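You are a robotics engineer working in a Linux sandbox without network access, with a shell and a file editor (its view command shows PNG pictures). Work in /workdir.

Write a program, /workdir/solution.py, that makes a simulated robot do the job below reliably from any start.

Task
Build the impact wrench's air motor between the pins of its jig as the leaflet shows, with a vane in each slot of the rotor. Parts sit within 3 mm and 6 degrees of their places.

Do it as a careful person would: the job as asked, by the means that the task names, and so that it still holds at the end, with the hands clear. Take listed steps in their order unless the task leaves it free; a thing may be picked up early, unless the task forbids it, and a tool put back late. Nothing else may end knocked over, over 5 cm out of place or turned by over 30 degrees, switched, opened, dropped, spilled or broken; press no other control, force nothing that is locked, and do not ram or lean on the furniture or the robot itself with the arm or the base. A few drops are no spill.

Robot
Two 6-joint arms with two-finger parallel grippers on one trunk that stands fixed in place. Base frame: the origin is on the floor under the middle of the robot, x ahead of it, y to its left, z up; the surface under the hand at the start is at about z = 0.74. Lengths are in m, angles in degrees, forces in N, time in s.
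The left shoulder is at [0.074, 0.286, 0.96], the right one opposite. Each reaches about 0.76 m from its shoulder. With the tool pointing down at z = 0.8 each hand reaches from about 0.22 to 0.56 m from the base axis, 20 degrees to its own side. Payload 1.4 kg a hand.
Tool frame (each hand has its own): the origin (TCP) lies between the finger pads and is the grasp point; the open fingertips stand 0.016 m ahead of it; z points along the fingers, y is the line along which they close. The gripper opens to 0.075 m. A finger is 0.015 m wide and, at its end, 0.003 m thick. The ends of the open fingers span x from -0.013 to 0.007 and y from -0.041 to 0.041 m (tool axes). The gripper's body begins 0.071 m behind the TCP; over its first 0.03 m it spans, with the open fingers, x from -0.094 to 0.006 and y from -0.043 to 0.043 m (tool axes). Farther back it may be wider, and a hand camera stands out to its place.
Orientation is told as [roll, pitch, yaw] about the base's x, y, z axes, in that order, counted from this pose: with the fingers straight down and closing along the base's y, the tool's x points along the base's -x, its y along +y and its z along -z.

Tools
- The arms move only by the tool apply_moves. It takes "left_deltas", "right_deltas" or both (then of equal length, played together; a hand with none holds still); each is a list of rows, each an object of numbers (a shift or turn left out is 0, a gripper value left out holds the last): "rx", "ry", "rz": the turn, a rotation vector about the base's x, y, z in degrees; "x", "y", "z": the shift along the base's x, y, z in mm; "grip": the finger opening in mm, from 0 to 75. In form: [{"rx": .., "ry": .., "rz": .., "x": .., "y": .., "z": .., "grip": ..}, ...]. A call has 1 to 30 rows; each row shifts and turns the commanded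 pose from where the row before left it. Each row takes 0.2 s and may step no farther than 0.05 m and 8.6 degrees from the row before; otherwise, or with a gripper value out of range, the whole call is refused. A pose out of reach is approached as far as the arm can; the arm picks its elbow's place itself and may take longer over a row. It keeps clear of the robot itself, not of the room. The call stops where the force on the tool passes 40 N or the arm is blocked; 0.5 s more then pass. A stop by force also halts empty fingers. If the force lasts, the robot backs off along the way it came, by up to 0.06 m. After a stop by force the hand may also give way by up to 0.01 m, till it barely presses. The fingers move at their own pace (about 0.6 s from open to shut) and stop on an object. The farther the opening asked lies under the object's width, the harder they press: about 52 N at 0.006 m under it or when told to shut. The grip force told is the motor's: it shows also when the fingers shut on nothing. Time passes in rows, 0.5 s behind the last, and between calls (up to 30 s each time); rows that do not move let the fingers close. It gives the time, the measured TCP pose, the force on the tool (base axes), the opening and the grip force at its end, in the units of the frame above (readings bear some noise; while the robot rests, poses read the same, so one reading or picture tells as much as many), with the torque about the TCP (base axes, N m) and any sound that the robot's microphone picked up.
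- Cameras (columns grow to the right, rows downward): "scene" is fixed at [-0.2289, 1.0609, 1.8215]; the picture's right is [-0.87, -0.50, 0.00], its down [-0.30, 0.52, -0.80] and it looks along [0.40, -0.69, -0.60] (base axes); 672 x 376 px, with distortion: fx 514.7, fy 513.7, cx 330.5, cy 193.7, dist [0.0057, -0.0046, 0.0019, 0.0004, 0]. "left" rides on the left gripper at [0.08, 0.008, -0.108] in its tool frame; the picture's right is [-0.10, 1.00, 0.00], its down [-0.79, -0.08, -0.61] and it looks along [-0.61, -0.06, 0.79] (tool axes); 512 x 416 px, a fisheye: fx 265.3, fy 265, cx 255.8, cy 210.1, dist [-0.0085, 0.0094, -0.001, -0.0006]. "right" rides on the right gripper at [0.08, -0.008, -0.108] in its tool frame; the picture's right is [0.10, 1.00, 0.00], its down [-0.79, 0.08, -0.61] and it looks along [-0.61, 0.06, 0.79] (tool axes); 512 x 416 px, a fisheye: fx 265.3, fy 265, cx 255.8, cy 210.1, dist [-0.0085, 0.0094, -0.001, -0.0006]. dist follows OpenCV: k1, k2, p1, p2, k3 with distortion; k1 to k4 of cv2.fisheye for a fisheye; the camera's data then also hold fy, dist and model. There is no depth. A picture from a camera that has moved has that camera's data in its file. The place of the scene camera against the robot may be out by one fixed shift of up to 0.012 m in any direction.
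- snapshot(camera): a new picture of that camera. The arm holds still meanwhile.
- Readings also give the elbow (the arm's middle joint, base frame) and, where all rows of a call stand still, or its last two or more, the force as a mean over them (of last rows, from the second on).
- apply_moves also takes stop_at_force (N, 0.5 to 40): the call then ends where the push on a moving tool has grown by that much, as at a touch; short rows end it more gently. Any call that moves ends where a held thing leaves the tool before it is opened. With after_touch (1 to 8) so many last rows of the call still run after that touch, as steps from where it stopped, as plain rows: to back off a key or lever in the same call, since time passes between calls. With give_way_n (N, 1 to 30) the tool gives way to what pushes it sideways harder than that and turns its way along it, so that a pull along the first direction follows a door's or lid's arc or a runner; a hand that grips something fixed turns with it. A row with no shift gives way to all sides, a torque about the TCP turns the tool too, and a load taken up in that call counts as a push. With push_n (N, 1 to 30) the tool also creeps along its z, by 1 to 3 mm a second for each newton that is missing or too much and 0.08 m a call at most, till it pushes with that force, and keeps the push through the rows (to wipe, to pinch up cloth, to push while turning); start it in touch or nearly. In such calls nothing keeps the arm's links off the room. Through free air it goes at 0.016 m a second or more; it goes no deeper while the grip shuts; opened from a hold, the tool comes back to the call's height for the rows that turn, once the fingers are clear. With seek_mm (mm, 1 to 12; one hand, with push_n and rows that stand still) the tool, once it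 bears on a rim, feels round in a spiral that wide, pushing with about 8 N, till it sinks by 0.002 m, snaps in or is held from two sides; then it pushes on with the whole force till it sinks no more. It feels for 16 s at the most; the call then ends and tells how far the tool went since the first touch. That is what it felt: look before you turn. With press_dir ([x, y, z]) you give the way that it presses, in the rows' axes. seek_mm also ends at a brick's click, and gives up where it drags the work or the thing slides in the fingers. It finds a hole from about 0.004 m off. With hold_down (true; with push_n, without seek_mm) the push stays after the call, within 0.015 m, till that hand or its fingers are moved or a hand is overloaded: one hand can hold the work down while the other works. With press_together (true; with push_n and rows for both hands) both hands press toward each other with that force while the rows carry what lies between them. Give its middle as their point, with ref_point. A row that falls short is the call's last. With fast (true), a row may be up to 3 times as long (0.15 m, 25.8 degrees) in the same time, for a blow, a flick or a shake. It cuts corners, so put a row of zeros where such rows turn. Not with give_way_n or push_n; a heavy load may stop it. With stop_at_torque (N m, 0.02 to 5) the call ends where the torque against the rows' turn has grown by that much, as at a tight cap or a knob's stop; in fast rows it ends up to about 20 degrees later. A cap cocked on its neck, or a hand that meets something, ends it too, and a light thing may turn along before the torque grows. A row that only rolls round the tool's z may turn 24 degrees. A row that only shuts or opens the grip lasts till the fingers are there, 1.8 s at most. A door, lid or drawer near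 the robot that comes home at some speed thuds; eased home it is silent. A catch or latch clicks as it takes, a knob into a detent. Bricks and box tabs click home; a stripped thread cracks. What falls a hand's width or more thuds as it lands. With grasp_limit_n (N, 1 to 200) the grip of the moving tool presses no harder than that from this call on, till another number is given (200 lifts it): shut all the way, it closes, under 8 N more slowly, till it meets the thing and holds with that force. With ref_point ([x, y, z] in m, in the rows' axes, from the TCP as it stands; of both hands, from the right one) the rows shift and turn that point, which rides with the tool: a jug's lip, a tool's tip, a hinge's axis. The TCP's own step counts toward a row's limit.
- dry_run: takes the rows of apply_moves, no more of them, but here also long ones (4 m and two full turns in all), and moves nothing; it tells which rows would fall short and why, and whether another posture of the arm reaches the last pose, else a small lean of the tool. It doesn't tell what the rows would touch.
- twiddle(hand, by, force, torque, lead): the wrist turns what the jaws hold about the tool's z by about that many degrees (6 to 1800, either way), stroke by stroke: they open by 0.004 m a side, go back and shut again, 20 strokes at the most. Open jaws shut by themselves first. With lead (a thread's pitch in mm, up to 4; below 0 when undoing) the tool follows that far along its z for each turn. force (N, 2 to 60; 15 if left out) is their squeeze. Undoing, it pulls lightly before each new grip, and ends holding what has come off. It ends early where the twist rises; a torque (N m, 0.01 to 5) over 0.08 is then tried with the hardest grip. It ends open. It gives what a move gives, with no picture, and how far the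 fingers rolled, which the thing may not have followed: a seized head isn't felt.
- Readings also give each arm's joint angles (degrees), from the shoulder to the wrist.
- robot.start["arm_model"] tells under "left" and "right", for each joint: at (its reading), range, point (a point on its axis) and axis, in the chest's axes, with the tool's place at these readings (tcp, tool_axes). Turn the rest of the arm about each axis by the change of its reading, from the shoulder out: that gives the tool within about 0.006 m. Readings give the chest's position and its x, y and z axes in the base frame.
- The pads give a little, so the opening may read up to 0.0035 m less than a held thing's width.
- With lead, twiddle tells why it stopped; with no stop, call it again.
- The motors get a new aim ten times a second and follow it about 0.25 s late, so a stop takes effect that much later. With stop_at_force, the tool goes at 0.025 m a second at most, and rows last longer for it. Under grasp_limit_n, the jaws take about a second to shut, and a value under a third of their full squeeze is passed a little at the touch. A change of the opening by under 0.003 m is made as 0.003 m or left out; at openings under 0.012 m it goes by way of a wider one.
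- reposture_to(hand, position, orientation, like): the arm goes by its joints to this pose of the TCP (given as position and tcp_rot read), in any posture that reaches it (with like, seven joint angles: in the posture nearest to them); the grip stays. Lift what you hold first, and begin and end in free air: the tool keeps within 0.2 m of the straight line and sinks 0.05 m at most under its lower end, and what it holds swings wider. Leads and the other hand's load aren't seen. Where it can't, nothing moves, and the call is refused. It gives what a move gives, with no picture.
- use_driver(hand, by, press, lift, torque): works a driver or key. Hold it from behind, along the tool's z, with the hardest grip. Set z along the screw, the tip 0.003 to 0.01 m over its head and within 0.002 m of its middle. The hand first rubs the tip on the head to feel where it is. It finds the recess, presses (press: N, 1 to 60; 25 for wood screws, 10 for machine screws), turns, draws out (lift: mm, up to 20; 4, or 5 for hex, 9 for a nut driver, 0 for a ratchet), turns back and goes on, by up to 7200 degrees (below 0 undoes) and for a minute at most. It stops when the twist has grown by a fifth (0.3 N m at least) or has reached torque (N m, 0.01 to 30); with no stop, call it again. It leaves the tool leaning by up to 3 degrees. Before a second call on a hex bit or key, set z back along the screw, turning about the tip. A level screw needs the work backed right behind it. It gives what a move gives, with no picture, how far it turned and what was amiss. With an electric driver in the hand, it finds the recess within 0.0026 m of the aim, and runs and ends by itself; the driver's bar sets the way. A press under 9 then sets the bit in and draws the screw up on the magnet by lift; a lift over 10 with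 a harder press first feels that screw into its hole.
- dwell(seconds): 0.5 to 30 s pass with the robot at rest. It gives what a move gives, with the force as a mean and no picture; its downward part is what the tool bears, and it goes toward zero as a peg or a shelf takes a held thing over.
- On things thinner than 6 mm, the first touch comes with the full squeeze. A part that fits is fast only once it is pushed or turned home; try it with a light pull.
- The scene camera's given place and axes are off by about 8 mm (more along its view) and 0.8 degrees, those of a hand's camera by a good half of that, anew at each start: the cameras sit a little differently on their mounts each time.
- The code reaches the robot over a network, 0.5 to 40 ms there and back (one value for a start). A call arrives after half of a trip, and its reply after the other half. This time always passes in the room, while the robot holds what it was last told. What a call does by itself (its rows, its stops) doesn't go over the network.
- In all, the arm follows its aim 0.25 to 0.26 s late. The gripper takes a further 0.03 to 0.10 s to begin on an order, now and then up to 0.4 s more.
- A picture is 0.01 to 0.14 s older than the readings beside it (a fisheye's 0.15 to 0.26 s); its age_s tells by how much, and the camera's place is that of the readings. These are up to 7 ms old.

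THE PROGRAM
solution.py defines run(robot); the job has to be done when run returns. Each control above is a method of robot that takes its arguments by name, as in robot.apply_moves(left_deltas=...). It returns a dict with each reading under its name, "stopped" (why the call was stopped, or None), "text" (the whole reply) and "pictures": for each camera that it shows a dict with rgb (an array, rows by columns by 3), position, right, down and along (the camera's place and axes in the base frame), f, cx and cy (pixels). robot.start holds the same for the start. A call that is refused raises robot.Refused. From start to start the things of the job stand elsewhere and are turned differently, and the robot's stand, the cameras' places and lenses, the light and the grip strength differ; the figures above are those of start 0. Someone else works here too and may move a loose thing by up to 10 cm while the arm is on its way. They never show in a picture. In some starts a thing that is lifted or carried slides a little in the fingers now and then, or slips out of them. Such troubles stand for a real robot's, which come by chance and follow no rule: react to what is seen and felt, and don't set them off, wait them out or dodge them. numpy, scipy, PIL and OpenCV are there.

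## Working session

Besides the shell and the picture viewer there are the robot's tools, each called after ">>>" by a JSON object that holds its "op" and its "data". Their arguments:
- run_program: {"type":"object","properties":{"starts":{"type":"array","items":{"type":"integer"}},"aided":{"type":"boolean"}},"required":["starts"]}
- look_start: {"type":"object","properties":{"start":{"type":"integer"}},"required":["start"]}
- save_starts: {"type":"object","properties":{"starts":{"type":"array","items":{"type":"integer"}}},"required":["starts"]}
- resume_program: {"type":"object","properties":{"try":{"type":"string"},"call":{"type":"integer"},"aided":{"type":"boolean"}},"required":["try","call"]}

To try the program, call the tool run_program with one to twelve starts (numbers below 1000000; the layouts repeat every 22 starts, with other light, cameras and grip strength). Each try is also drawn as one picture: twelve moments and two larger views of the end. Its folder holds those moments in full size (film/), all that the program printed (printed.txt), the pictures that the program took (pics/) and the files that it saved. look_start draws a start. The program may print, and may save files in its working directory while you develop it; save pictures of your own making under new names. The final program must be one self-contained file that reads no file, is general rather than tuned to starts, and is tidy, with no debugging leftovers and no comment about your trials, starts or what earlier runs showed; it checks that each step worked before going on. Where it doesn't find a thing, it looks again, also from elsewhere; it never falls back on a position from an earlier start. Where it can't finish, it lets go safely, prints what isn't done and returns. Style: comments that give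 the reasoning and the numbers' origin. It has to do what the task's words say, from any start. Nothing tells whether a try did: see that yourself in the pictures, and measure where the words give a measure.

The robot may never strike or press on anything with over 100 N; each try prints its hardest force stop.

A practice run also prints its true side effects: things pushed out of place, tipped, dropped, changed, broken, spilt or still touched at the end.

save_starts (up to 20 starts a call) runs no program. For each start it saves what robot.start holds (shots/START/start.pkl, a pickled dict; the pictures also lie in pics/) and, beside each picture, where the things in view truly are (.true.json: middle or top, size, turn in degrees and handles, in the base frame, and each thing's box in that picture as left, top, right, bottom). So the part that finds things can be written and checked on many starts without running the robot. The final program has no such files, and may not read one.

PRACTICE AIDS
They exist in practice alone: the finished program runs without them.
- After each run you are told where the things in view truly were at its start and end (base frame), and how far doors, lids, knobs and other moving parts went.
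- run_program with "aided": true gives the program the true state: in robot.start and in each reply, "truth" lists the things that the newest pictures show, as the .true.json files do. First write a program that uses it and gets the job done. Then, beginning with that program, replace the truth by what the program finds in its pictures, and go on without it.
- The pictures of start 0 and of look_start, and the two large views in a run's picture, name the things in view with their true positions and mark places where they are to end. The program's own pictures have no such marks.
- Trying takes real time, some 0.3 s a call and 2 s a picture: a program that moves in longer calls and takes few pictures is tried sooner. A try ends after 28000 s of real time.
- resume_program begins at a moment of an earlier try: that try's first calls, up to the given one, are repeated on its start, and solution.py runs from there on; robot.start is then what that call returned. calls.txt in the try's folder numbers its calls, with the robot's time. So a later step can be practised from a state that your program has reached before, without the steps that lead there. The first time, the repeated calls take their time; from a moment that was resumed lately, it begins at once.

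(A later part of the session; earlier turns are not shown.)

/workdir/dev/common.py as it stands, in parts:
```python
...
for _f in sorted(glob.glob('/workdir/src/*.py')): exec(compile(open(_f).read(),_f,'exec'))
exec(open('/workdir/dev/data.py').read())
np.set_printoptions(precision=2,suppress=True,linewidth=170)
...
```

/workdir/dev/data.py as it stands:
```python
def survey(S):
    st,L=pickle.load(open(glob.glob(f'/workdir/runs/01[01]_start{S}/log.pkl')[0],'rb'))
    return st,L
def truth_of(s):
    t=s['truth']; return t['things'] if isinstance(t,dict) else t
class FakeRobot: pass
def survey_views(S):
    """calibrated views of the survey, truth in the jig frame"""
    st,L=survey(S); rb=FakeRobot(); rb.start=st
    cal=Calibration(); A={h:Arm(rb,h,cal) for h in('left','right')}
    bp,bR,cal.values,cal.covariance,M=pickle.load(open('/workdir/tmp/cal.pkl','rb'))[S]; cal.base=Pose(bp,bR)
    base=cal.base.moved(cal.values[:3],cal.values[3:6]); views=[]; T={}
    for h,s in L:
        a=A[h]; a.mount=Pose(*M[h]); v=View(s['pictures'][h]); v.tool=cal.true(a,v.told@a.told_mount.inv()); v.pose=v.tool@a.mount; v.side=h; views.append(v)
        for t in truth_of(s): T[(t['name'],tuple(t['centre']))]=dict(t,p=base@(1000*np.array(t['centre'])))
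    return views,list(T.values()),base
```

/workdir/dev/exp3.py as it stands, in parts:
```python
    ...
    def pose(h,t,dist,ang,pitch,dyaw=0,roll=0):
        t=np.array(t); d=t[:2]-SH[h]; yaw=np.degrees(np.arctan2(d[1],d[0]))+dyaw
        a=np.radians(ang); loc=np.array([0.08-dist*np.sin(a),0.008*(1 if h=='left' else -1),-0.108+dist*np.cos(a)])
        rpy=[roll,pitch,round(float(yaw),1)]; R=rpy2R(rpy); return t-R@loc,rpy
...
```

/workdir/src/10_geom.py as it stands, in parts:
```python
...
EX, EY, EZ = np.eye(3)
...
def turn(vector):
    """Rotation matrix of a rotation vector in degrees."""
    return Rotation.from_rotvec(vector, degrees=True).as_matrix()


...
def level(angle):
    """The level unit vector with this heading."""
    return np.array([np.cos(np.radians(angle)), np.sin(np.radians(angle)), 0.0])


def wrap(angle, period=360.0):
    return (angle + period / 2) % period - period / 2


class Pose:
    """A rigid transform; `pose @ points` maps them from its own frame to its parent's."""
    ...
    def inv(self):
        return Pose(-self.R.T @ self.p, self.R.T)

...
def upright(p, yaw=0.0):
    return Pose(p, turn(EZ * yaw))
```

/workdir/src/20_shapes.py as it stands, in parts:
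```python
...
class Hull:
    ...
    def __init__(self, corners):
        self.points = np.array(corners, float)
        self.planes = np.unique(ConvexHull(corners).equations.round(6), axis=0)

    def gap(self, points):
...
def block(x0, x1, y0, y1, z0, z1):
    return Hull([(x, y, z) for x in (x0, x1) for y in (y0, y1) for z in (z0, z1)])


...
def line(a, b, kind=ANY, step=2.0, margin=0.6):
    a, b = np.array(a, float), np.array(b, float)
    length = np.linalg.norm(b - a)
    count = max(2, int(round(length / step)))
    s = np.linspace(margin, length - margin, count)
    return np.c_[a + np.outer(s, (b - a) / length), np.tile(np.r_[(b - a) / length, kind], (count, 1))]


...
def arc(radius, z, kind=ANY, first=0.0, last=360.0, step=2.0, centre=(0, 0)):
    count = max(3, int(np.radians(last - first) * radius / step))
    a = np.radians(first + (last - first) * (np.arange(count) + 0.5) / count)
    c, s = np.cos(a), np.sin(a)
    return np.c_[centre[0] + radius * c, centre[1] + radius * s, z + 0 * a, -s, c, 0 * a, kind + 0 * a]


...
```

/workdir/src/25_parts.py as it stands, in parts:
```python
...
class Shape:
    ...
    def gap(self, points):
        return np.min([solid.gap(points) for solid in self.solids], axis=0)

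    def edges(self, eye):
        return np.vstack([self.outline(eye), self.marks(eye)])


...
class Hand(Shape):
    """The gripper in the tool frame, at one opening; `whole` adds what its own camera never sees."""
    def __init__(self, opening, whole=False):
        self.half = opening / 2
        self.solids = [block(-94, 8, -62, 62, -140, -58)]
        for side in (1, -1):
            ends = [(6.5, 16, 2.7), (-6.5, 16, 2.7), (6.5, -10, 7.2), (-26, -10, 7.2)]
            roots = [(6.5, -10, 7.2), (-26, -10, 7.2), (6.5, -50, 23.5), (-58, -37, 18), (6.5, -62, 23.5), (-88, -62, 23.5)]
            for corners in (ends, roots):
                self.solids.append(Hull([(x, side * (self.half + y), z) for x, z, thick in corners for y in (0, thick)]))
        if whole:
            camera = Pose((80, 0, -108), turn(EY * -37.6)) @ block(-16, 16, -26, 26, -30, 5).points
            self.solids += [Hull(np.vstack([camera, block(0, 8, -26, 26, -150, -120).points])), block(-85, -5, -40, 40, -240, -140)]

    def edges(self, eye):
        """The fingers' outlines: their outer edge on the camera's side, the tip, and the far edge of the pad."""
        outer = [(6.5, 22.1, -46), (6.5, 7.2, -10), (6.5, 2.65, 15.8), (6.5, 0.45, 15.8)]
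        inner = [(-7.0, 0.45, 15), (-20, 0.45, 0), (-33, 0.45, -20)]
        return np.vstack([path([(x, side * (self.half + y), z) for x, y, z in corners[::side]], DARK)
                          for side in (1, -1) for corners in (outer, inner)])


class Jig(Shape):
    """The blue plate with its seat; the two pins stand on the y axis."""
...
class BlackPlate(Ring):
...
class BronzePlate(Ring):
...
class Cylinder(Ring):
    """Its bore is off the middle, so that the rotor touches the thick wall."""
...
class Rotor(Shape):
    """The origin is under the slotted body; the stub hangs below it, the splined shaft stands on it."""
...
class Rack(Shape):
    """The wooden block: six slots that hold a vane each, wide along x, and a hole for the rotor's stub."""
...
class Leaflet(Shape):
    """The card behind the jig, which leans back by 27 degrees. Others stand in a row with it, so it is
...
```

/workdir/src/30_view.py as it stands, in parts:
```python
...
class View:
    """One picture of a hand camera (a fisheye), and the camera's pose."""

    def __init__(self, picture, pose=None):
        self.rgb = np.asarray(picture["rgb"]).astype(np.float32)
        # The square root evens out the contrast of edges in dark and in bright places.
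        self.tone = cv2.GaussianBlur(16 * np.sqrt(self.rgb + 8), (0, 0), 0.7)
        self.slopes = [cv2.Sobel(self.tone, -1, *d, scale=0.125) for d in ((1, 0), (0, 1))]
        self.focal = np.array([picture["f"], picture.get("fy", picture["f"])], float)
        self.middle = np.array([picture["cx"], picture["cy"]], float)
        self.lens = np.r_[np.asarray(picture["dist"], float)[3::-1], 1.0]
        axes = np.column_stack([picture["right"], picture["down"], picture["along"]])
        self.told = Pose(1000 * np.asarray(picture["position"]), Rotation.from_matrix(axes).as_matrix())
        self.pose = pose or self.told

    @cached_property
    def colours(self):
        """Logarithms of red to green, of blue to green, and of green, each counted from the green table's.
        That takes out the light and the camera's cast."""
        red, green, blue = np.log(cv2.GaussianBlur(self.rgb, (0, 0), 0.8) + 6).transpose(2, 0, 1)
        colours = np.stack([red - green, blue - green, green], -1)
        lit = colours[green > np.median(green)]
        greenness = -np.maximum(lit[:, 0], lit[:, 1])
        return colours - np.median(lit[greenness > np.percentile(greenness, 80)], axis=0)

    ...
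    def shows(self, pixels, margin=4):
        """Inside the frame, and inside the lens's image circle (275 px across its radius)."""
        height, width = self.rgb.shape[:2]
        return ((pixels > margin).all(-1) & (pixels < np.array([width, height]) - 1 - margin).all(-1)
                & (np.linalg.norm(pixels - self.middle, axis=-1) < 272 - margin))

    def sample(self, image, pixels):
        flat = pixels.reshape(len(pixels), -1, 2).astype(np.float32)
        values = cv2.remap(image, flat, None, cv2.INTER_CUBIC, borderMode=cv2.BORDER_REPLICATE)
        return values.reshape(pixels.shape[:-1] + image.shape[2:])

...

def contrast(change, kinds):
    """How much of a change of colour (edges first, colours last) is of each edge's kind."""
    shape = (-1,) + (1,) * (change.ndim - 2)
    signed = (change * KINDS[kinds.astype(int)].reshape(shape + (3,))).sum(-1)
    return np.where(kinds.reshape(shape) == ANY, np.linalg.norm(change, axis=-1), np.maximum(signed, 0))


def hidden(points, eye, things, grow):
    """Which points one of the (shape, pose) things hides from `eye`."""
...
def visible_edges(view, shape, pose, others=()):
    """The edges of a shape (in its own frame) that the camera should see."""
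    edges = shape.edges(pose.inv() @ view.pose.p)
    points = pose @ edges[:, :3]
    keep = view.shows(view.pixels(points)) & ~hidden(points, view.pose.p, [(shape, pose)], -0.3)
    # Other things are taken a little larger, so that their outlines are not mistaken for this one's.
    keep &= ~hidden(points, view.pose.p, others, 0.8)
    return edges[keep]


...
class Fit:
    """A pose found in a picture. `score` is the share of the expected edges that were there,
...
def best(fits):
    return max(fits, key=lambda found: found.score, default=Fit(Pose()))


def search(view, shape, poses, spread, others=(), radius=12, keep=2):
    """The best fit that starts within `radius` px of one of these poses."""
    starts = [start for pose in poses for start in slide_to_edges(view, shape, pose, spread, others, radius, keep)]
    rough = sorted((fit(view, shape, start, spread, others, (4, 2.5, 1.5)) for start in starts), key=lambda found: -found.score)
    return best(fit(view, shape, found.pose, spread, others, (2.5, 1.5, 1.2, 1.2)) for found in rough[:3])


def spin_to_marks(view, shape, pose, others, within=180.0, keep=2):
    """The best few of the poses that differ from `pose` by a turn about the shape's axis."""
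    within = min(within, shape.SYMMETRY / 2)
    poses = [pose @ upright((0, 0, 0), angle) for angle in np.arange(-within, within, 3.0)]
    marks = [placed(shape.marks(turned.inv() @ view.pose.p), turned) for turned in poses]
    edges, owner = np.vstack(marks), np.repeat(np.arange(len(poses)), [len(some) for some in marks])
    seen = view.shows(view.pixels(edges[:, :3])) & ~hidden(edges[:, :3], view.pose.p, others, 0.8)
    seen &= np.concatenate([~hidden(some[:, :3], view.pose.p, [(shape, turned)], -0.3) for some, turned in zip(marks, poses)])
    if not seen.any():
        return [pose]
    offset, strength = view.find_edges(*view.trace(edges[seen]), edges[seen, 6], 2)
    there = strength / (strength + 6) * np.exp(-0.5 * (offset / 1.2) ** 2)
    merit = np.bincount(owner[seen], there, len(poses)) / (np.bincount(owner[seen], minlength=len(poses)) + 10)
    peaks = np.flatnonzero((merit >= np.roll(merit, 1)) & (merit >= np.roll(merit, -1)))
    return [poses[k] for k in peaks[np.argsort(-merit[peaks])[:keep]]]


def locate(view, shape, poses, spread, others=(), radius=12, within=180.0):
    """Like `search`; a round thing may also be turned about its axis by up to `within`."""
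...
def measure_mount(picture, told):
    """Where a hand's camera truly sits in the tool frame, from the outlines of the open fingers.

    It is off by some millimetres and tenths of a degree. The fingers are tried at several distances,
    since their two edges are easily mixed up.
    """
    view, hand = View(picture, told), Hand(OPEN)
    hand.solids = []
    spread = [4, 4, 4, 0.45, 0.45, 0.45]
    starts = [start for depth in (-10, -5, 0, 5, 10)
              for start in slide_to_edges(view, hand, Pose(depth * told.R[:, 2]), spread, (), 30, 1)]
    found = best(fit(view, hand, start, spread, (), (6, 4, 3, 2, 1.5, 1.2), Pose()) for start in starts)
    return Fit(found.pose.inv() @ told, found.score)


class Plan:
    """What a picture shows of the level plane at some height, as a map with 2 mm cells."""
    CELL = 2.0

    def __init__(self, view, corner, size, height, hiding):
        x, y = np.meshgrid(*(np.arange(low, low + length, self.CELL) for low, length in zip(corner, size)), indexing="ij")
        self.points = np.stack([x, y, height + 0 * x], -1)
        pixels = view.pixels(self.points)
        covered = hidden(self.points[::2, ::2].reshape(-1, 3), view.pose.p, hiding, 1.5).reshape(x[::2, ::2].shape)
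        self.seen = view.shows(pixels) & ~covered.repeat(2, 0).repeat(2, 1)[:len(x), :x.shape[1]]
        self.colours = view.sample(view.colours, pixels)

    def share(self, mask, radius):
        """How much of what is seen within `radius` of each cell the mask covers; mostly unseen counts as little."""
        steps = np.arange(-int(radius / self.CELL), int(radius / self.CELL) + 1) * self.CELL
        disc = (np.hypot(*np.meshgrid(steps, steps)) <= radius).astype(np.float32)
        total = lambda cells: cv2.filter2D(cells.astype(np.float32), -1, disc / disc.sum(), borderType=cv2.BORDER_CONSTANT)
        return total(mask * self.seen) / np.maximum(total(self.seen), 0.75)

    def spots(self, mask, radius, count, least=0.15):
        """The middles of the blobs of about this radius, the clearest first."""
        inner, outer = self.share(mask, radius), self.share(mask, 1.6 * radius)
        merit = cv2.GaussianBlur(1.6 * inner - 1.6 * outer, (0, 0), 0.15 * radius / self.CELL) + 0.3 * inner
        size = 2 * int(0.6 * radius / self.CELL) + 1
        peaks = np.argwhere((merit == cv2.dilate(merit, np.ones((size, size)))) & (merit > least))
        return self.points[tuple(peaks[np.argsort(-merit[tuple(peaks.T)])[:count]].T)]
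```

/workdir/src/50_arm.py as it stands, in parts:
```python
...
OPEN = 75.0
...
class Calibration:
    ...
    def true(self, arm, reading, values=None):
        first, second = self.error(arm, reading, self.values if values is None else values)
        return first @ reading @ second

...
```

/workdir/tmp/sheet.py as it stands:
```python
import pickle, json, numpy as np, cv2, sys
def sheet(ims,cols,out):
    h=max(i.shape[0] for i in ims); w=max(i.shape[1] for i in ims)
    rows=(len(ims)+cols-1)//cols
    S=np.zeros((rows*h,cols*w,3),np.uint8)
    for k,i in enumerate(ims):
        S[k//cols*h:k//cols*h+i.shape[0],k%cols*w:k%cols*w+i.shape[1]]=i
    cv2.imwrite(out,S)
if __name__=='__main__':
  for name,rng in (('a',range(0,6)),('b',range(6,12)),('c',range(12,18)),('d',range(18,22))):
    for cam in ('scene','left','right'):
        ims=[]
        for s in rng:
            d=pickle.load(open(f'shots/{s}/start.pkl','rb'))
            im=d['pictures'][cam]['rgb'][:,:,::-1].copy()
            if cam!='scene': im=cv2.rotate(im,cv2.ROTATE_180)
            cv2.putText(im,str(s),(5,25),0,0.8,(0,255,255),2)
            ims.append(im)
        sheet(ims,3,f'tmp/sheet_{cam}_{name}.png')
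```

View /workdir/tmp/a.png

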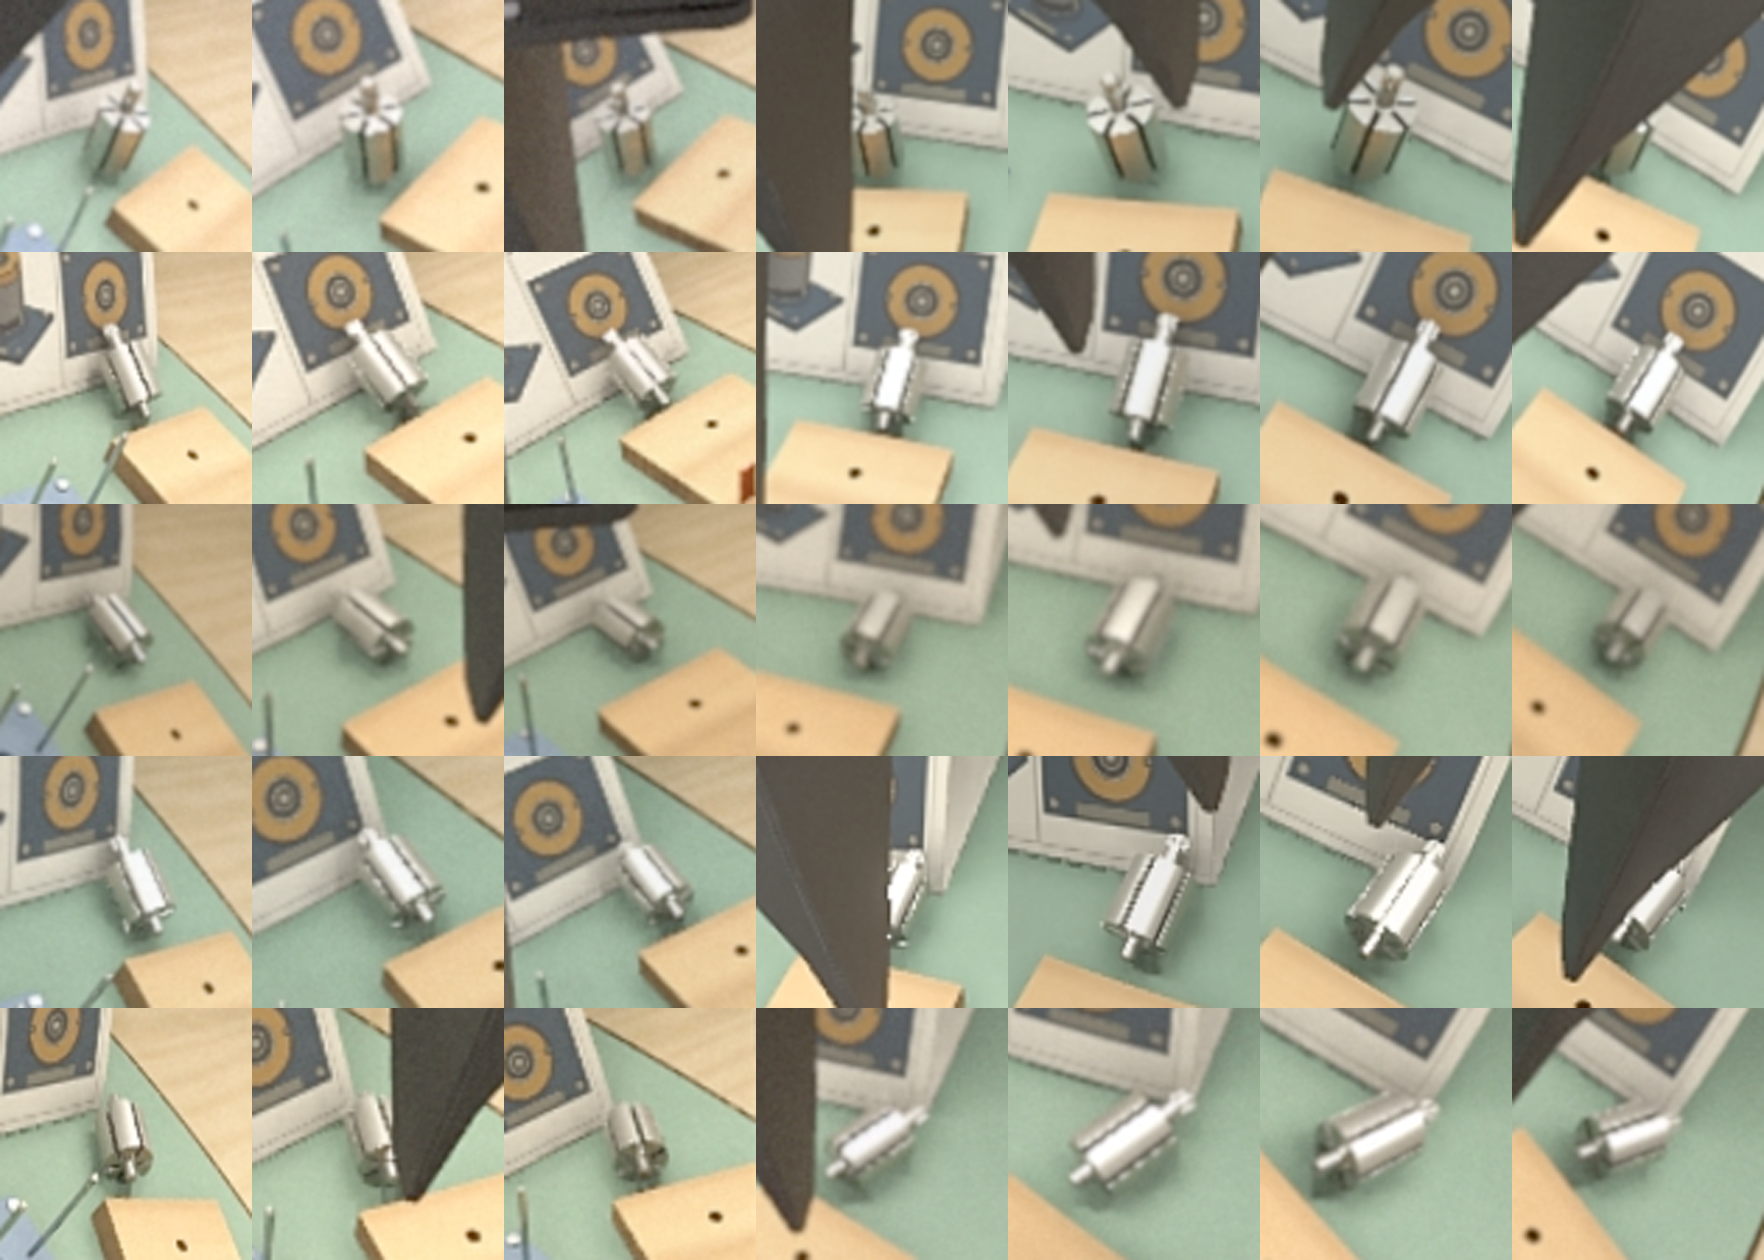

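```bash
cd /workdir && python - <<'E'
p='src/20_shapes.py'; s=open(p).read()
s=s.replace('''        self.points = np.array(corners, float)
        self.planes = np.unique(ConvexHull(corners).equations.round(6), axis=0)
''','''        hull = ConvexHull(corners)
        self.corners, self.planes = hull.points, np.unique(hull.equations.round(6), axis=0)
        self.sides = {tuple(sorted(pair)) for face in hull.simplices for pair in zip(face, np.roll(face, 1))}

    @property
    def points(self):
        ends = self.corners[np.array(list(self.sides))]
        between = [np.linspace(a, b, min(4, int(np.linalg.norm(b - a) / 25)) + 2)[1:-1] for a, b in ends]
        return np.vstack([self.corners] + between)
''')
open(p,'w').write(s)
p='src/25_parts.py'; s=open(p).read()
s=s.replace("@ block(-16, 16, -26, 26, -30, 5).points","@ block(-16, 16, -26, 26, -30, 5).corners").replace("block(0, 8, -26, 26, -150, -120).points","block(0, 8, -26, 26, -150, -120).corners")
open(p,'w').write(s)

p='src/30_view.py'; s=open(p).read()
old=s[s.index('class Plan:'):s.index('    def share(')]
new='''class Plan:
    """What some views show of the level plane at one height, as a map with 2 mm cells.

    `test` picks out colours. A cell is `marked` where all the views that see it show such a colour,
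    and it is not seen where the line of sight through it meets something that is known.
    """
    CELL = 2.0

    def __init__(self, views, corner, size, height, known, test):
        x, y = np.meshgrid(*(np.arange(low, low + length, self.CELL) for low, length in zip(corner, size)), indexing="ij")
        self.points = np.stack([x, y, height + 0 * x], -1)
        self.seen, self.marked = np.zeros(x.shape, bool), np.ones(x.shape, bool)
        for view in views:
            eye, pixels = view.pose.p, view.pixels(self.points)
            feet = eye + (self.points[::2, ::2] - eye) * eye[2] / max(eye[2] - height, 1)
            covered = hidden(feet.reshape(-1, 3), eye, view.hand + known, 2.5).reshape(feet.shape[:2])
            seen = view.shows(pixels) & ~covered.repeat(2, 0).repeat(2, 1)[:len(x), :x.shape[1]]
            self.seen |= seen
            self.marked &= ~seen | test(*np.moveaxis(view.sample(view.colours, pixels), -1, 0))

    def at(self, cells, points):
        index = np.round((points[..., :2] - self.points[0, 0, :2]) / self.CELL).astype(int)
        return cells[tuple(np.moveaxis(np.clip(index, 0, np.array(cells.shape) - 1), -1, 0))]

'''
s=s.replace(old,new)
old=s[s.index('    def share('):]
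new='''    def share(self, radius):
        """How much of what is seen within `radius` of each cell is marked; mostly unseen counts as little."""
        steps = np.arange(-int(radius / self.CELL), int(radius / self.CELL) + 1) * self.CELL
        disc = (np.hypot(*np.meshgrid(steps, steps)) <= radius).astype(np.float32)
        total = lambda cells: cv2.filter2D(cells.astype(np.float32), -1, disc / disc.sum(), borderType=cv2.BORDER_CONSTANT)
        return total(self.marked & self.seen) / np.maximum(total(self.seen), 0.75)

    def spots(self, radius, count, least):
        """The places on the table under marked blobs of about this radius, the clearest first."""
        inner, outer = self.share(radius), self.share(1.6 * radius)
        merit = cv2.GaussianBlur(1.6 * inner - 1.6 * outer, (0, 0), 0.15 * radius / self.CELL) + 0.3 * inner
        size = 2 * int(0.6 * radius / self.CELL) + 1
        peaks = np.argwhere((merit == cv2.dilate(merit, np.ones((size, size)))) & (merit > least))
        return self.points[tuple(peaks[np.argsort(-merit[tuple(peaks.T)])[:count]].T)] * [1, 1, 0]
'''
s=s.replace(old,new)
s=s.replace('''    def __init__(self, picture, pose=None):''','''    def __init__(self, picture):''').replace('''        self.pose = pose or self.told
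''','''        self.pose, self.tool, self.hand = self.told, None, []
''')
s=s.replace('''    @cached_property
    def colours''','''    def place(self, tool, mount, carried):
        """Sets where the tool was; `carried` lists the (shape, pose) of what rode on it."""
        self.tool, self.pose = tool, tool @ mount
        self.hand = [(shape, tool @ pose) for shape, pose in carried]

    @cached_property
    def colours''')
s=s.replace("    view, hand = View(picture, told), Hand(OPEN)\n    hand.solids = []\n","    view, hand = View(picture), Hand(OPEN)\n    view.pose, hand.solids = told, []\n")
s=s.replace('''    keep &= ~hidden(points, view.pose.p, others, 0.8)
    return edges[keep]''','''    keep &= ~hidden(points, view.pose.p, view.hand + list(others), 0.8)
    return edges[keep]''')
s=s.replace("~hidden(edges[:, :3], view.pose.p, others, 0.8)","~hidden(edges[:, :3], view.pose.p, view.hand + list(others), 0.8)")
open(p,'w').write(s)
E
cat > src/60_find.py <<'E'

# ---------------------------------------------------------------- finding the things
# The colours' bounds (see View.colours) lie between the green table's and the things', in any light.

# Shares of a shape's edges that must be there. True fits reach 0.55 to 0.85, false ones hardly 0.4.
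SEEN, CLEARLY = 0.42, 0.56
WORK_AREA = (-320, -340), (460, 760)  # corner and size: all that the arms reach around the jig


def not_table(red, blue, light):
    return (red > 0.1) | (blue > 0.12) | (light < -0.7)


def wood(red, blue, light):
    return (red > 0.2) & (blue < -0.06)


def jig_blue(red, blue, light):
    return blue - 0.5 * red > 0.15


def colour_at(view, points):
    return np.median(view.sample(view.colours, view.pixels(points)), axis=0)


def trusted(found, count):
    """A fit of fewer edges than this may be chance."""
    return found if found.count >= count else Fit(found.pose)


def find_jig(view):
    """Before the jig is known, the room's frame is the robot's."""
    return best(trusted(search(view, Jig(), [upright(spot, yaw) for yaw in (-20, 0, 20)], [20, 20, 12, 3, 3, 20]), 150)
                for spot in Plan([view], (280, -250), (440, 560), 8, [], jig_blue).spots(40, 3, 0.15))


def likely_spots(views, shape, known):
    """Where on the table a blob has about this shape's size and is not yet accounted for."""
    if isinstance(shape, Leaflet):
        return [EX * 120]
    if isinstance(shape, Rack):
        return Plan(views, *WORK_AREA, shape.HEIGHT, known, wood).spots(60, 3, 0.3)
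    spots = Plan(views, *WORK_AREA, min(shape.HEIGHT / 2, 12), known, not_table).spots(shape.RADIUS + 2, 6, 0.3)
    if isinstance(shape, Rotor):
        return [pose @ np.r_[Rack.HOLE, 0] for other, pose in known if isinstance(other, Rack)] + list(spots)
    return spots


def find_leaflet(view, shape, spot, known):
    poses = [upright(spot + EX * x, yaw) for x in (-45, -15, 15, 45) for yaw in (-6, 0, 6)]
    found = trusted(search(view, shape, poses, [15, 0.1, 0.1, 0.1, 0.1, 4], known, keep=1), 60)
    return Fit(upright(found.pose.p * EX, found.pose.yaw), found.score, found.count)


def right_shade(view, shape, pose):
    """The two end plates are of one size, but the black one is darker than the table and the bronze one is not."""
    if not isinstance(shape, (BlackPlate, BronzePlate)):
        return True
    return (colour_at(view, pose @ arc(20, shape.HEIGHT)[:, :3])[2] < -0.12) == isinstance(shape, BlackPlate)


def find_ring(view, shape, spot, known):
    found = locate(view, shape, [upright(spot)], [15, 15, 3, 1, 1, 30], known, radius=pixels_for(view, spot, 16))
    return trusted(found, 130) if right_shade(view, shape, found.pose) else Fit(found.pose)


def find_rack(view, shape, spot, known):
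    poses = [upright(spot, yaw) for yaw in range(0, 180, 12)]
    found = trusted(search(view, shape, poses, [15, 15, 3, 1, 1, 8], known, pixels_for(view, spot, 22), keep=1), 100)
    # Both ends have the same outline; the vanes, redder than the wood, tell them apart.
    redness = lambda pose: sum(colour_at(view, pose @ line((x, y, 22), (x, y, 42))[:, :3])[0] for x, y in shape.SLOTS)
    return Fit(max((found.pose @ upright((0, 0, 0), yaw) for yaw in (0, 180)), key=redness), found.score, found.count)


def find_rotor(view, shape, spot, known):
    """It stands in the rack's hole; or it stands, lies or leans on the table."""
    radius = pixels_for(view, spot, 16)
    if any(isinstance(other, Rack) and other.gap(pose.inv() @ spot) < 5 for other, pose in known):
        return trusted(locate(view, shape, [upright(spot + EZ * Rack.HEIGHT)], [8, 8, 3, 1.5, 1.5, 30], known, radius), 150)
    fits = [locate(view, shape, [upright(spot + EZ * shape.STUB)], [15, 15, 3, 1.5, 1.5, 30], known, radius)]
    for tilt in (90, 68):
        turns = [turn(level(way) * tilt) for way in range(0, 360, 15)]
        poses = [Pose(spot + EZ * (shape.RADIUS + (90 - tilt) / 4) - R[:, 2] * shape.HEIGHT / 2, R) for R in turns]
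        fits += [locate(view, shape, poses[first:first + 6], [15, 15, 4, 8, 8, 8], known, radius) for first in range(0, 24, 6)]
    return best(trusted(found, 150) for found in fits)


FINDERS = {Leaflet: find_leaflet, BlackPlate: find_ring, BronzePlate: find_ring, Cylinder: find_ring,
           Rack: find_rack, Rotor: find_rotor}
E
python - <<'E'
p='/workdir/src/30_view.py'; s=open(p).read()
s=s.replace('''def contrast(change''','''def pixels_for(view, point, length):
    """About how many pixels a length spans at this point."""
    return int(np.clip(view.focal[0] * length / np.linalg.norm(point - view.pose.p), 5, 32))


def contrast(change''')
open(p,'w').write(s)
p='/workdir/dev/data.py'; s=open(p).read()
s=s.replace("v.tool=cal.true(a,v.told@a.told_mount.inv()); v.pose=v.tool@a.mount;","v.place(cal.true(a,v.told@a.told_mount.inv()),a.mount,[(Hand(75),Pose())]);")
open(p,'w').write(s)
E
cat > tmp/d3.py <<'E'
exec(open('/workdir/dev/common.py').read())
import time
shapes={'leaflet':Leaflet(),'vane rack':Rack(),'motor cylinder':Cylinder(),'bronze end plate':BronzePlate(),'black end plate':BlackPlate(),'slotted rotor':Rotor()}
ims=[]
for S in map(int,sys.argv[2:]):
    V,T,base=survey_views(S+44); known=[(Jig(),Pose())]; msg=f'{S:2d}'
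    for n,sh in shapes.items():
        t0=time.time(); sp=likely_spots(V,sh,known); f=Fit(Pose())
        for k,spot in enumerate(sp):
            near=sorted((v for v in V if v.shows(v.pixels(spot),20) and not hidden((spot+EZ*15)[None],v.pose.p,v.hand,5)[0]),key=lambda v:np.linalg.norm(v.pose.p-spot))[:3]
            f=best([f]+[FINDERS[type(sh)](v,sh,spot,known) for v in near])
            if f.score>CLEARLY: break
        if n!='leaflet':
            t=[t for t in T if t['name']==n][0]; mid=EZ*(24.8 if n=='slotted rotor' else sh.HEIGHT/2); e=lambda f:np.linalg.norm(f.pose@mid-t['p'])
            d=np.linalg.norm((np.array(sp)-t['p'])[:,:2],axis=1)
            msg+=f' | {n[:5]} #{d.argmin()}:{d.min():2.0f} {f.score:.2f} e{e(f):2.0f} y{wrap(f.pose.yaw-t["yaw"],sh.SYMMETRY or 360):2.0f} {time.time()-t0:.0f}s'
            if n=='slotted rotor': msg+=f' tilt {f.pose.tilt:.0f}/{t["tilt"]}'
        known.append((sh,f.pose))
    print(msg,flush=True)
E
export OMP_NUM_THREADS=1 OPENBLAS_NUM_THREADS=1; (python tmp/d3.py a 0 1 2 3 4 5 6 7 8 9 10 > tmp/o1 &  python tmp/d3.py b 11 12 13 14 15 16 17 18 19 20 21 > tmp/o2; wait; cat tmp/o1 tmp/o2)
```

```text
 0 | vane  #0:30 0.81 e13 y 0 2s | motor #4:153 0.38 e395 y-104 3s | bronz #0: 8 0.66 e11 y 1 1s | black #1:11 0.78 e 9 y 2 1s | slott #0:14 0.79 e14 y-0 1s tilt 1/0
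 1 | vane  #1:24 0.82 e 3 y-1 3s | motor #0:122 0.43 e210 y-3 3s | bronz #0: 8 0.61 e 5 y-1 1s | black #1: 5 0.78 e 6 y 1 1s | slott #0:69 0.51 e525 y24 36s tilt 69/0
 2 | vane  #0:20 0.82 e 2 y-1 2s | motor #1:161 0.41 e388 y-144 3s | bronz #0: 2 0.68 e 2 y 1 1s | black #0: 3 0.80 e 5 y 1 1s | slott #0: 2 0.86 e 4 y-1 2s tilt 1/0
 3 | vane  #0:30 0.76 e 8 y 0 3s | motor #0:122 0.37 e178 y137 4s | bronz #0:16 0.63 e14 y 0 1s | black #0:230 0.51 e310 y60 2s | slott #0: 9 0.81 e10 y 0 1s tilt 2/0
 4 | vane  #0:25 0.71 e 5 y-0 3s | motor #0:140 0.37 e321 y175 3s | bronz #0: 5 0.62 e 4 y 1 1s | black #1: 4 0.75 e 3 y-0 1s | slott #0: 6 0.81 e 7 y-0 1s tilt 1/0
 5 | vane  #0:32 0.84 e12 y 1 2s | motor #3:99 0.42 e102 y-162 3s | bronz #0:17 0.64 e14 y 0 1s | black #0:297 0.34 e296 y 9 1s | slott #0:13 0.80 e10 y 1 1s tilt 0/0
 6 | vane  #0: 5 0.81 e10 y-0 3s | motor #0:89 0.45 e169 y61 3s | bronz #0:12 0.66 e13 y-1 1s | black #1: 9 0.77 e11 y-0 1s | slott #0:10 0.85 e13 y-0 1s tilt 1/0
 7 | vane  #1:28 0.82 e 9 y-0 4s | motor #3:167 0.41 e490 y-37 4s | bronz #0:14 0.67 e12 y 1 1s | black #0:10 0.82 e10 y 0 1s | slott #1: 9 0.53 e12 y14 39s tilt 64/62
 8 | vane  #0:27 0.81 e 7 y 0 2s | motor #0:181 0.39 e373 y83 3s | bronz #0:11 0.59 e12 y 0 1s | black #1:14 0.58 e200 y72 1s | slott #0: 8 0.83 e 9 y-0 1s tilt 1/0
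 9 | vane  #1:18 0.91 e 9 y 0 2s | motor #3:145 0.42 e285 y-19 4s | bronz #0: 6 0.70 e 5 y 1 1s | black #0: 7 0.81 e 9 y 1 1s | slott #0:93 0.50 e566 y-29 38s tilt 57/0
10 | vane  #0:34 0.84 e13 y 0 2s | motor #0:115 0.35 e168 y-53 2s | bronz #0:12 0.70 e14 y 0 1s | black #1:13 0.76 e11 y 1 1s | slott #0:13 0.78 e15 y 1 1s tilt 1/0
11 | vane  #0:17 0.74 e 6 y 0 2s | motor #3:136 0.32 e350 y-105 3s | bronz #0: 8 0.67 e 9 y-0 1s | black #1: 8 0.76 e 7 y 1 1s | slott #0: 7 0.78 e 4 y 0 1s tilt 1/0
12 | vane  #0:35 0.74 e14 y-0 3s | motor #0:110 0.40 e126 y-84 7s | bronz #0:16 0.68 e18 y-0 1s | black #1:17 0.61 e328 y-30 1s | slott #0:14 0.82 e13 y-0 1s tilt 1/0
13 | vane  #0:19 0.74 e 7 y-0 2s | motor #0:159 0.35 e261 y157 4s | bronz #0: 6 0.69 e 8 y 0 1s | black #1: 6 0.80 e 8 y-0 2s | slott #0: 7 0.77 e 9 y-1 1s tilt 2/0
14 | vane  #1:19 0.75 e 5 y-0 4s | motor #3:128 0.35 e267 y126 4s | bronz #0: 5 0.65 e 4 y 1 1s | black #0: 4 0.75 e 5 y-1 1s | slott #1: 1 0.46 e 9 y 3 38s tilt 88/90
15 | vane  #0:20 0.80 e12 y 0 2s | motor #3:131 0.37 e137 y126 3s | bronz #0: 9 0.57 e 9 y 1 1s | black #0:260 0.41 e349 y29 2s | slott #0:13 0.81 e14 y 0 1s tilt 1/0
16 | vane  #0:20 0.76 e 7 y 1 2s | motor #1:94 0.41 e125 y164 3s | bronz #0:10 0.68 e 9 y 2 1s | black #1: 6 0.79 e 6 y-1 2s | slott #0: 8 0.82 e 8 y 0 1s tilt 1/0
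17 | vane  #1:29 0.89 e11 y-0 5s | motor #1:151 0.43 e208 y-155 3s | bronz #0: 9 0.70 e 8 y 1 1s | black #0:11 0.81 e10 y 1 1s | slott #1:18 0.47 e492 y 5 40s tilt 73/79
18 | vane  #0:30 0.84 e 6 y 0 2s | motor #3:119 0.40 e118 y-137 4s | bronz #0: 5 0.65 e 8 y 2 1s | black #0:290 0.42 e379 y-2 2s | slott #2: 7 0.46 e 4 y-27 41s tilt 90/90
19 | vane  #0:32 0.76 e14 y-1 2s | motor #0:253 0.32 e437 y-81 1s | bronz #0:14 0.66 e15 y 0 1s | black #1:14 0.70 e13 y 0 1s | slott #0:14 0.82 e14 y-1 1s tilt 1/0
20 | vane  #0:16 0.79 e 5 y 0 3s | motor #0:304 0.45 e399 y-140 2s | bronz #0: 7 0.67 e 6 y-0 1s | black #1: 5 0.76 e 6 y-0 1s | slott #0: 4 0.84 e10 y 0 1s tilt 1/0
21 | vane  #0:16 0.67 e 2 y-0 2s | motor #0:145 0.35 e260 y54 2s | bronz #0: 2 0.66 e 2 y-1 1s | black #1: 1 0.75 e 2 y-0 1s | slott #0: 1 0.77 e 2 y 0 1s tilt 1/0
```

```bash
cd /workdir && python - <<'E'
p='/workdir/src/30_view.py'; s=open(p).read()
s=s.replace('''    `test` picks out colours. A cell is `marked` where all the views that see it show such a colour,
    and it is not seen where the line of sight through it meets something that is known.
''','''    `test` picks out colours; `marked` tells for each cell what share of the views that see it show
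    such a colour. A view doesn't see a cell if its line of sight meets something that is known.
''')
s=s.replace("self.seen, self.marked = np.zeros(x.shape, bool), np.ones(x.shape, bool)","seeing, marking = np.zeros(x.shape), np.zeros(x.shape)")
s=s.replace('''            self.seen |= seen
            self.marked &= ~seen | test(*np.moveaxis(view.sample(view.colours, pixels), -1, 0))
''','''            seeing += seen
            marking += seen & test(*np.moveaxis(view.sample(view.colours, pixels), -1, 0))
        self.seen, self.marked = seeing > 0, marking / np.maximum(seeing, 1)
''')
s=s.replace("total(self.marked & self.seen)","total(self.marked)")
open(p,'w').write(s)
E
cat > tmp/d5.py <<'E'
exec(open('/workdir/dev/common.py').read())
ims=[]
for z in (8,26,38):
  for S in (1,9,3,17,7,18):
    V,T,base=survey_views(S+44); lf=find_leaflet(V[2],Leaflet(),EX*120,[])
    pl=Plan(V,*WORK_AREA,z,[(Jig(),Pose()),(Leaflet(),lf.pose)],not_table)
    im=np.dstack([255*pl.marked]*3); im[~pl.seen]=(90,0,0); ims.append(im[::-1,::-1].astype(np.uint8).copy())
sheet([ims[z*6+k] for k in range(6) for z in range(3)],3,'tmp/a.png')
E
python tmp/d5.py
```

```text
(no output)
```

View /workdir/tmp/a.png

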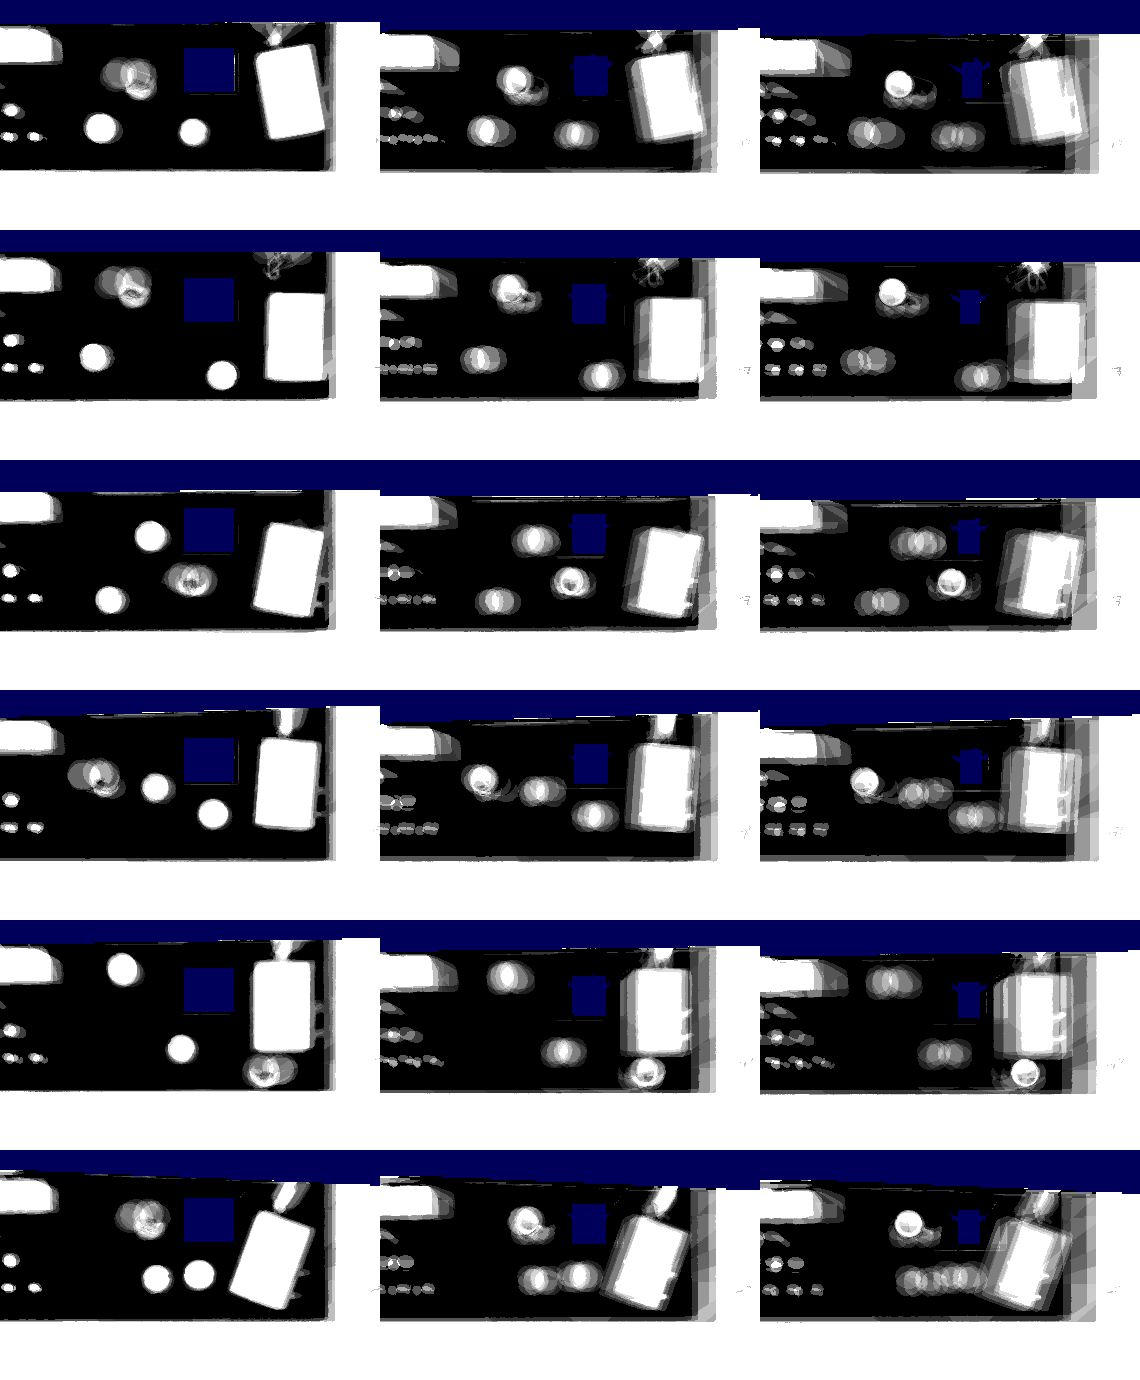

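```bash
cd /workdir && python - <<'E'
p='/workdir/src/30_view.py'; s=open(p).read()
s=s.replace("def spots(self, radius, count, least):","def spots(self, radius, count):")
s=s.replace('''        merit = cv2.GaussianBlur(1.6 * inner - 1.6 * outer, (0, 0), 0.15 * radius / self.CELL) + 0.3 * inner
''','''        merit = cv2.GaussianBlur(inner - outer, (0, 0), 0.15 * radius / self.CELL)  # 0.6 at best; 0.1 along a straight border
''').replace("(merit > least)","(merit > 0.13)")
open(p,'w').write(s)
p='/workdir/src/60_find.py'; s=open(p).read()
s=s.replace("spots(40, 3, 0.15)","spots(50, 3)").replace("spots(60, 3, 0.3)","spots(65, 3)").replace("min(shape.HEIGHT / 2, 12), known, not_table).spots(shape.RADIUS + 2, 6, 0.3)","0.9 * shape.HEIGHT, known, not_table).spots(shape.RADIUS + 1, 5)")
open(p,'w').write(s)
E
sed -i "s/^shapes=.*/shapes={'leaflet':Leaflet(),'vane rack':Rack(),'bronze end plate':BronzePlate(),'black end plate':BlackPlate(),'motor cylinder':Cylinder(),'slotted rotor':Rotor()}/; s/if f.score>CLEARLY: break/if f.score>CLEARLY or k>0 and n[0]=='s': break/" tmp/d3.py
export OMP_NUM_THREADS=1 OPENBLAS_NUM_THREADS=1; (python tmp/d3.py a 0 1 2 3 4 5 6 7 8 9 10 > tmp/o1 &  python tmp/d3.py b 11 12 13 14 15 16 17 18 19 20 21 > tmp/o2; wait; cat tmp/o1 tmp/o2)
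```

```text
 0 | vane  #0:30 0.81 e13 y 0 3s | bronz #0:12 0.66 e11 y 1 1s | black #0:11 0.78 e 9 y 2 1s | motor #0:12 0.79 e11 y 2 2s | slott #0:14 0.79 e14 y 1 2s tilt 1/0
 1 | vane  #2:21 0.83 e 3 y-1 6s | bronz #0: 7 0.61 e 5 y-1 1s | black #0: 5 0.78 e 6 y 1 1s | motor #0: 5 0.76 e 7 y 0 1s | slott #1: 5 0.74 e 4 y-1 9s tilt 0/0
 2 | vane  #1:19 0.81 e 2 y-1 4s | bronz #0: 2 0.67 e 2 y 1 1s | black #0: 6 0.80 e 5 y 1 1s | motor #0: 4 0.80 e 4 y 0 1s | slott #0: 2 0.86 e 4 y-1 1s tilt 1/0
 3 | vane  #0:30 0.76 e 8 y 0 2s | bronz #0:14 0.63 e14 y 0 1s | black #0:16 0.69 e20 y-0 1s | motor #0:13 0.79 e13 y-0 1s | slott #0: 9 0.81 e10 y 0 1s tilt 2/0
 4 | vane  #0:28 0.71 e 5 y-0 2s | bronz #0: 6 0.62 e 4 y 1 1s | black #0: 7 0.75 e 3 y-1 1s | motor #0: 3 0.77 e 4 y-0 1s | slott #0: 6 0.81 e 7 y-0 1s tilt 1/0
 5 | vane  #0:34 0.84 e12 y 1 2s | bronz #0:16 0.64 e14 y 0 1s | black #0:15 0.77 e14 y 1 1s | motor #0:12 0.80 e11 y 1 1s | slott #0:13 0.80 e10 y 1 1s tilt 0/0
 6 | vane  #0:10 0.81 e10 y-0 2s | bronz #0:11 0.66 e13 y-1 1s | black #0:10 0.77 e11 y-0 1s | motor #0:13 0.77 e17 y 1 1s | slott #0:10 0.85 e13 y-0 1s tilt 1/0
 7 | vane  #1:26 0.82 e 9 y-0 3s | bronz #1:13 0.67 e12 y 1 1s | black #0: 9 0.82 e10 y-0 1s | motor #0: 8 0.84 e 9 y-0 1s | slott #0:75 0.35 e236 y11 8s tilt 67/62
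 8 | vane  #0:24 0.81 e 7 y 0 2s | bronz #0:12 0.59 e12 y 0 1s | black #0:14 0.75 e13 y-1 1s | motor #0: 8 0.78 e 8 y-1 1s | slott #0: 8 0.83 e 9 y-0 1s tilt 1/0
 9 | vane  #2:24 0.91 e 9 y 0 3s | bronz #0: 6 0.70 e 5 y 1 1s | black #0: 7 0.80 e 9 y 1 1s | motor #0: 8 0.79 e 8 y-2 1s | slott #5:12 0.40 e530 y29 5s tilt 64/0
10 | vane  #0:34 0.84 e13 y 0 2s | bronz #0:14 0.70 e14 y 0 1s | black #0:15 0.76 e11 y 1 1s | motor #0:12 0.80 e11 y-1 1s | slott #0:13 0.79 e15 y 1 1s tilt 1/0
11 | vane  #0:20 0.74 e 6 y 0 4s | bronz #0: 8 0.67 e 9 y-0 2s | black #0: 8 0.76 e 7 y 1 1s | motor #0: 6 0.74 e 5 y 2 2s | slott #0: 7 0.78 e 5 y 0 1s tilt 1/0
12 | vane  #0:36 0.74 e15 y-0 2s | bronz #0:18 0.68 e18 y-0 1s | black #0:17 0.84 e18 y 0 1s | motor #0:18 0.75 e16 y-0 1s | slott #0:15 0.83 e14 y-0 1s tilt 1/0
13 | vane  #2:19 0.74 e 7 y-0 4s | bronz #0: 8 0.69 e 8 y-0 1s | black #0: 8 0.80 e 8 y-0 1s | motor #0: 6 0.75 e 7 y 0 2s | slott #0: 7 0.77 e 9 y-1 1s tilt 1/0
14 | vane  #0:18 0.75 e 5 y-0 2s | bronz #1: 1 0.65 e 4 y 1 1s | black #0: 3 0.75 e 5 y-1 1s | motor #0: 4 0.71 e 5 y-0 1s | slott #0:93 0.32 e390 y19 10s tilt 66/90
15 | vane  #0:22 0.80 e12 y 0 2s | bronz #0: 9 0.57 e 9 y 1 1s | black #0:10 0.66 e10 y 0 1s | motor #0:16 0.65 e14 y 1 1s | slott #0:13 0.81 e14 y 0 1s tilt 1/0
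16 | vane  #1:22 0.79 e 6 y 0 3s | bronz #0: 9 0.68 e 9 y 2 1s | black #0: 6 0.79 e 6 y-1 1s | motor #0:11 0.78 e12 y-1 1s | slott #0: 8 0.82 e 9 y 0 1s tilt 1/0
17 | vane  #1:26 0.89 e11 y-0 3s | bronz #0: 9 0.70 e 8 y 1 1s | black #0:13 0.81 e10 y 1 1s | motor #0:10 0.80 e11 y-2 1s | slott #0:89 0.33 e373 y-25 7s tilt 75/79
18 | vane  #0:28 0.83 e 6 y 0 2s | bronz #0: 7 0.65 e 8 y 2 1s | black #0: 9 0.83 e 6 y-0 1s | motor #0: 6 0.81 e 6 y 2 1s | slott #0:91 0.39 e565 y-27 5s tilt 86/90
19 | vane  #0:33 0.76 e14 y-1 2s | bronz #0:14 0.66 e15 y 0 1s | black #0:15 0.70 e13 y 0 1s | motor #0:13 0.72 e14 y 1 2s | slott #0:14 0.82 e14 y-1 1s tilt 1/0
20 | vane  #0:24 0.79 e 5 y 0 2s | bronz #1: 8 0.67 e 6 y-0 1s | black #0: 7 0.76 e 6 y-0 1s | motor #0: 5 0.80 e 5 y-1 1s | slott #0: 4 0.84 e10 y 0 1s tilt 1/0
21 | vane  #0:21 0.67 e 2 y-0 2s | bronz #1: 2 0.66 e 2 y-1 1s | black #0: 3 0.75 e 2 y-0 1s | motor #0: 2 0.76 e 7 y 1 1s | slott #0: 1 0.77 e 2 y 0 1s tilt 1/0
```

```bash
cd /workdir && cat > tmp/d5.py <<'E'
exec(open('/workdir/dev/common.py').read())
ims=[]
for S in (1,9,7,14,17,18):
    V,T,base=survey_views(S+44); lf=find_leaflet(V[2],Leaflet(),EX*120,[]); t=[t for t in T if t['name']=='vane rack'][0]
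    rk=best(find_rack(v,Rack(),t['p']*[1,1,0],[]) for v in V[5:7]); ro=[t for t in T if t['name']=='slotted rotor'][0]['p']
    for z in (14,24,36):
        pl=Plan(V,(-60,-260),(200,260),z,[(Jig(),Pose()),(Leaflet(),lf.pose),(Rack(),rk.pose)],not_table)
        im=np.dstack([255*pl.marked]*3); im[~pl.seen]=(90,0,0); i=((ro[:2]-(-60,-260))/2).astype(int); im[i[0],i[1]]=(0,0,255)
        ims.append(cv2.resize(im[::-1,::-1].astype(np.uint8).copy(),None,fx=2,fy=2,interpolation=0))
sheet([ims[k*3+z] for z in range(3) for k in range(6)],6,'tmp/a.png')
E
python tmp/d5.py
```

```text
(no output)
```

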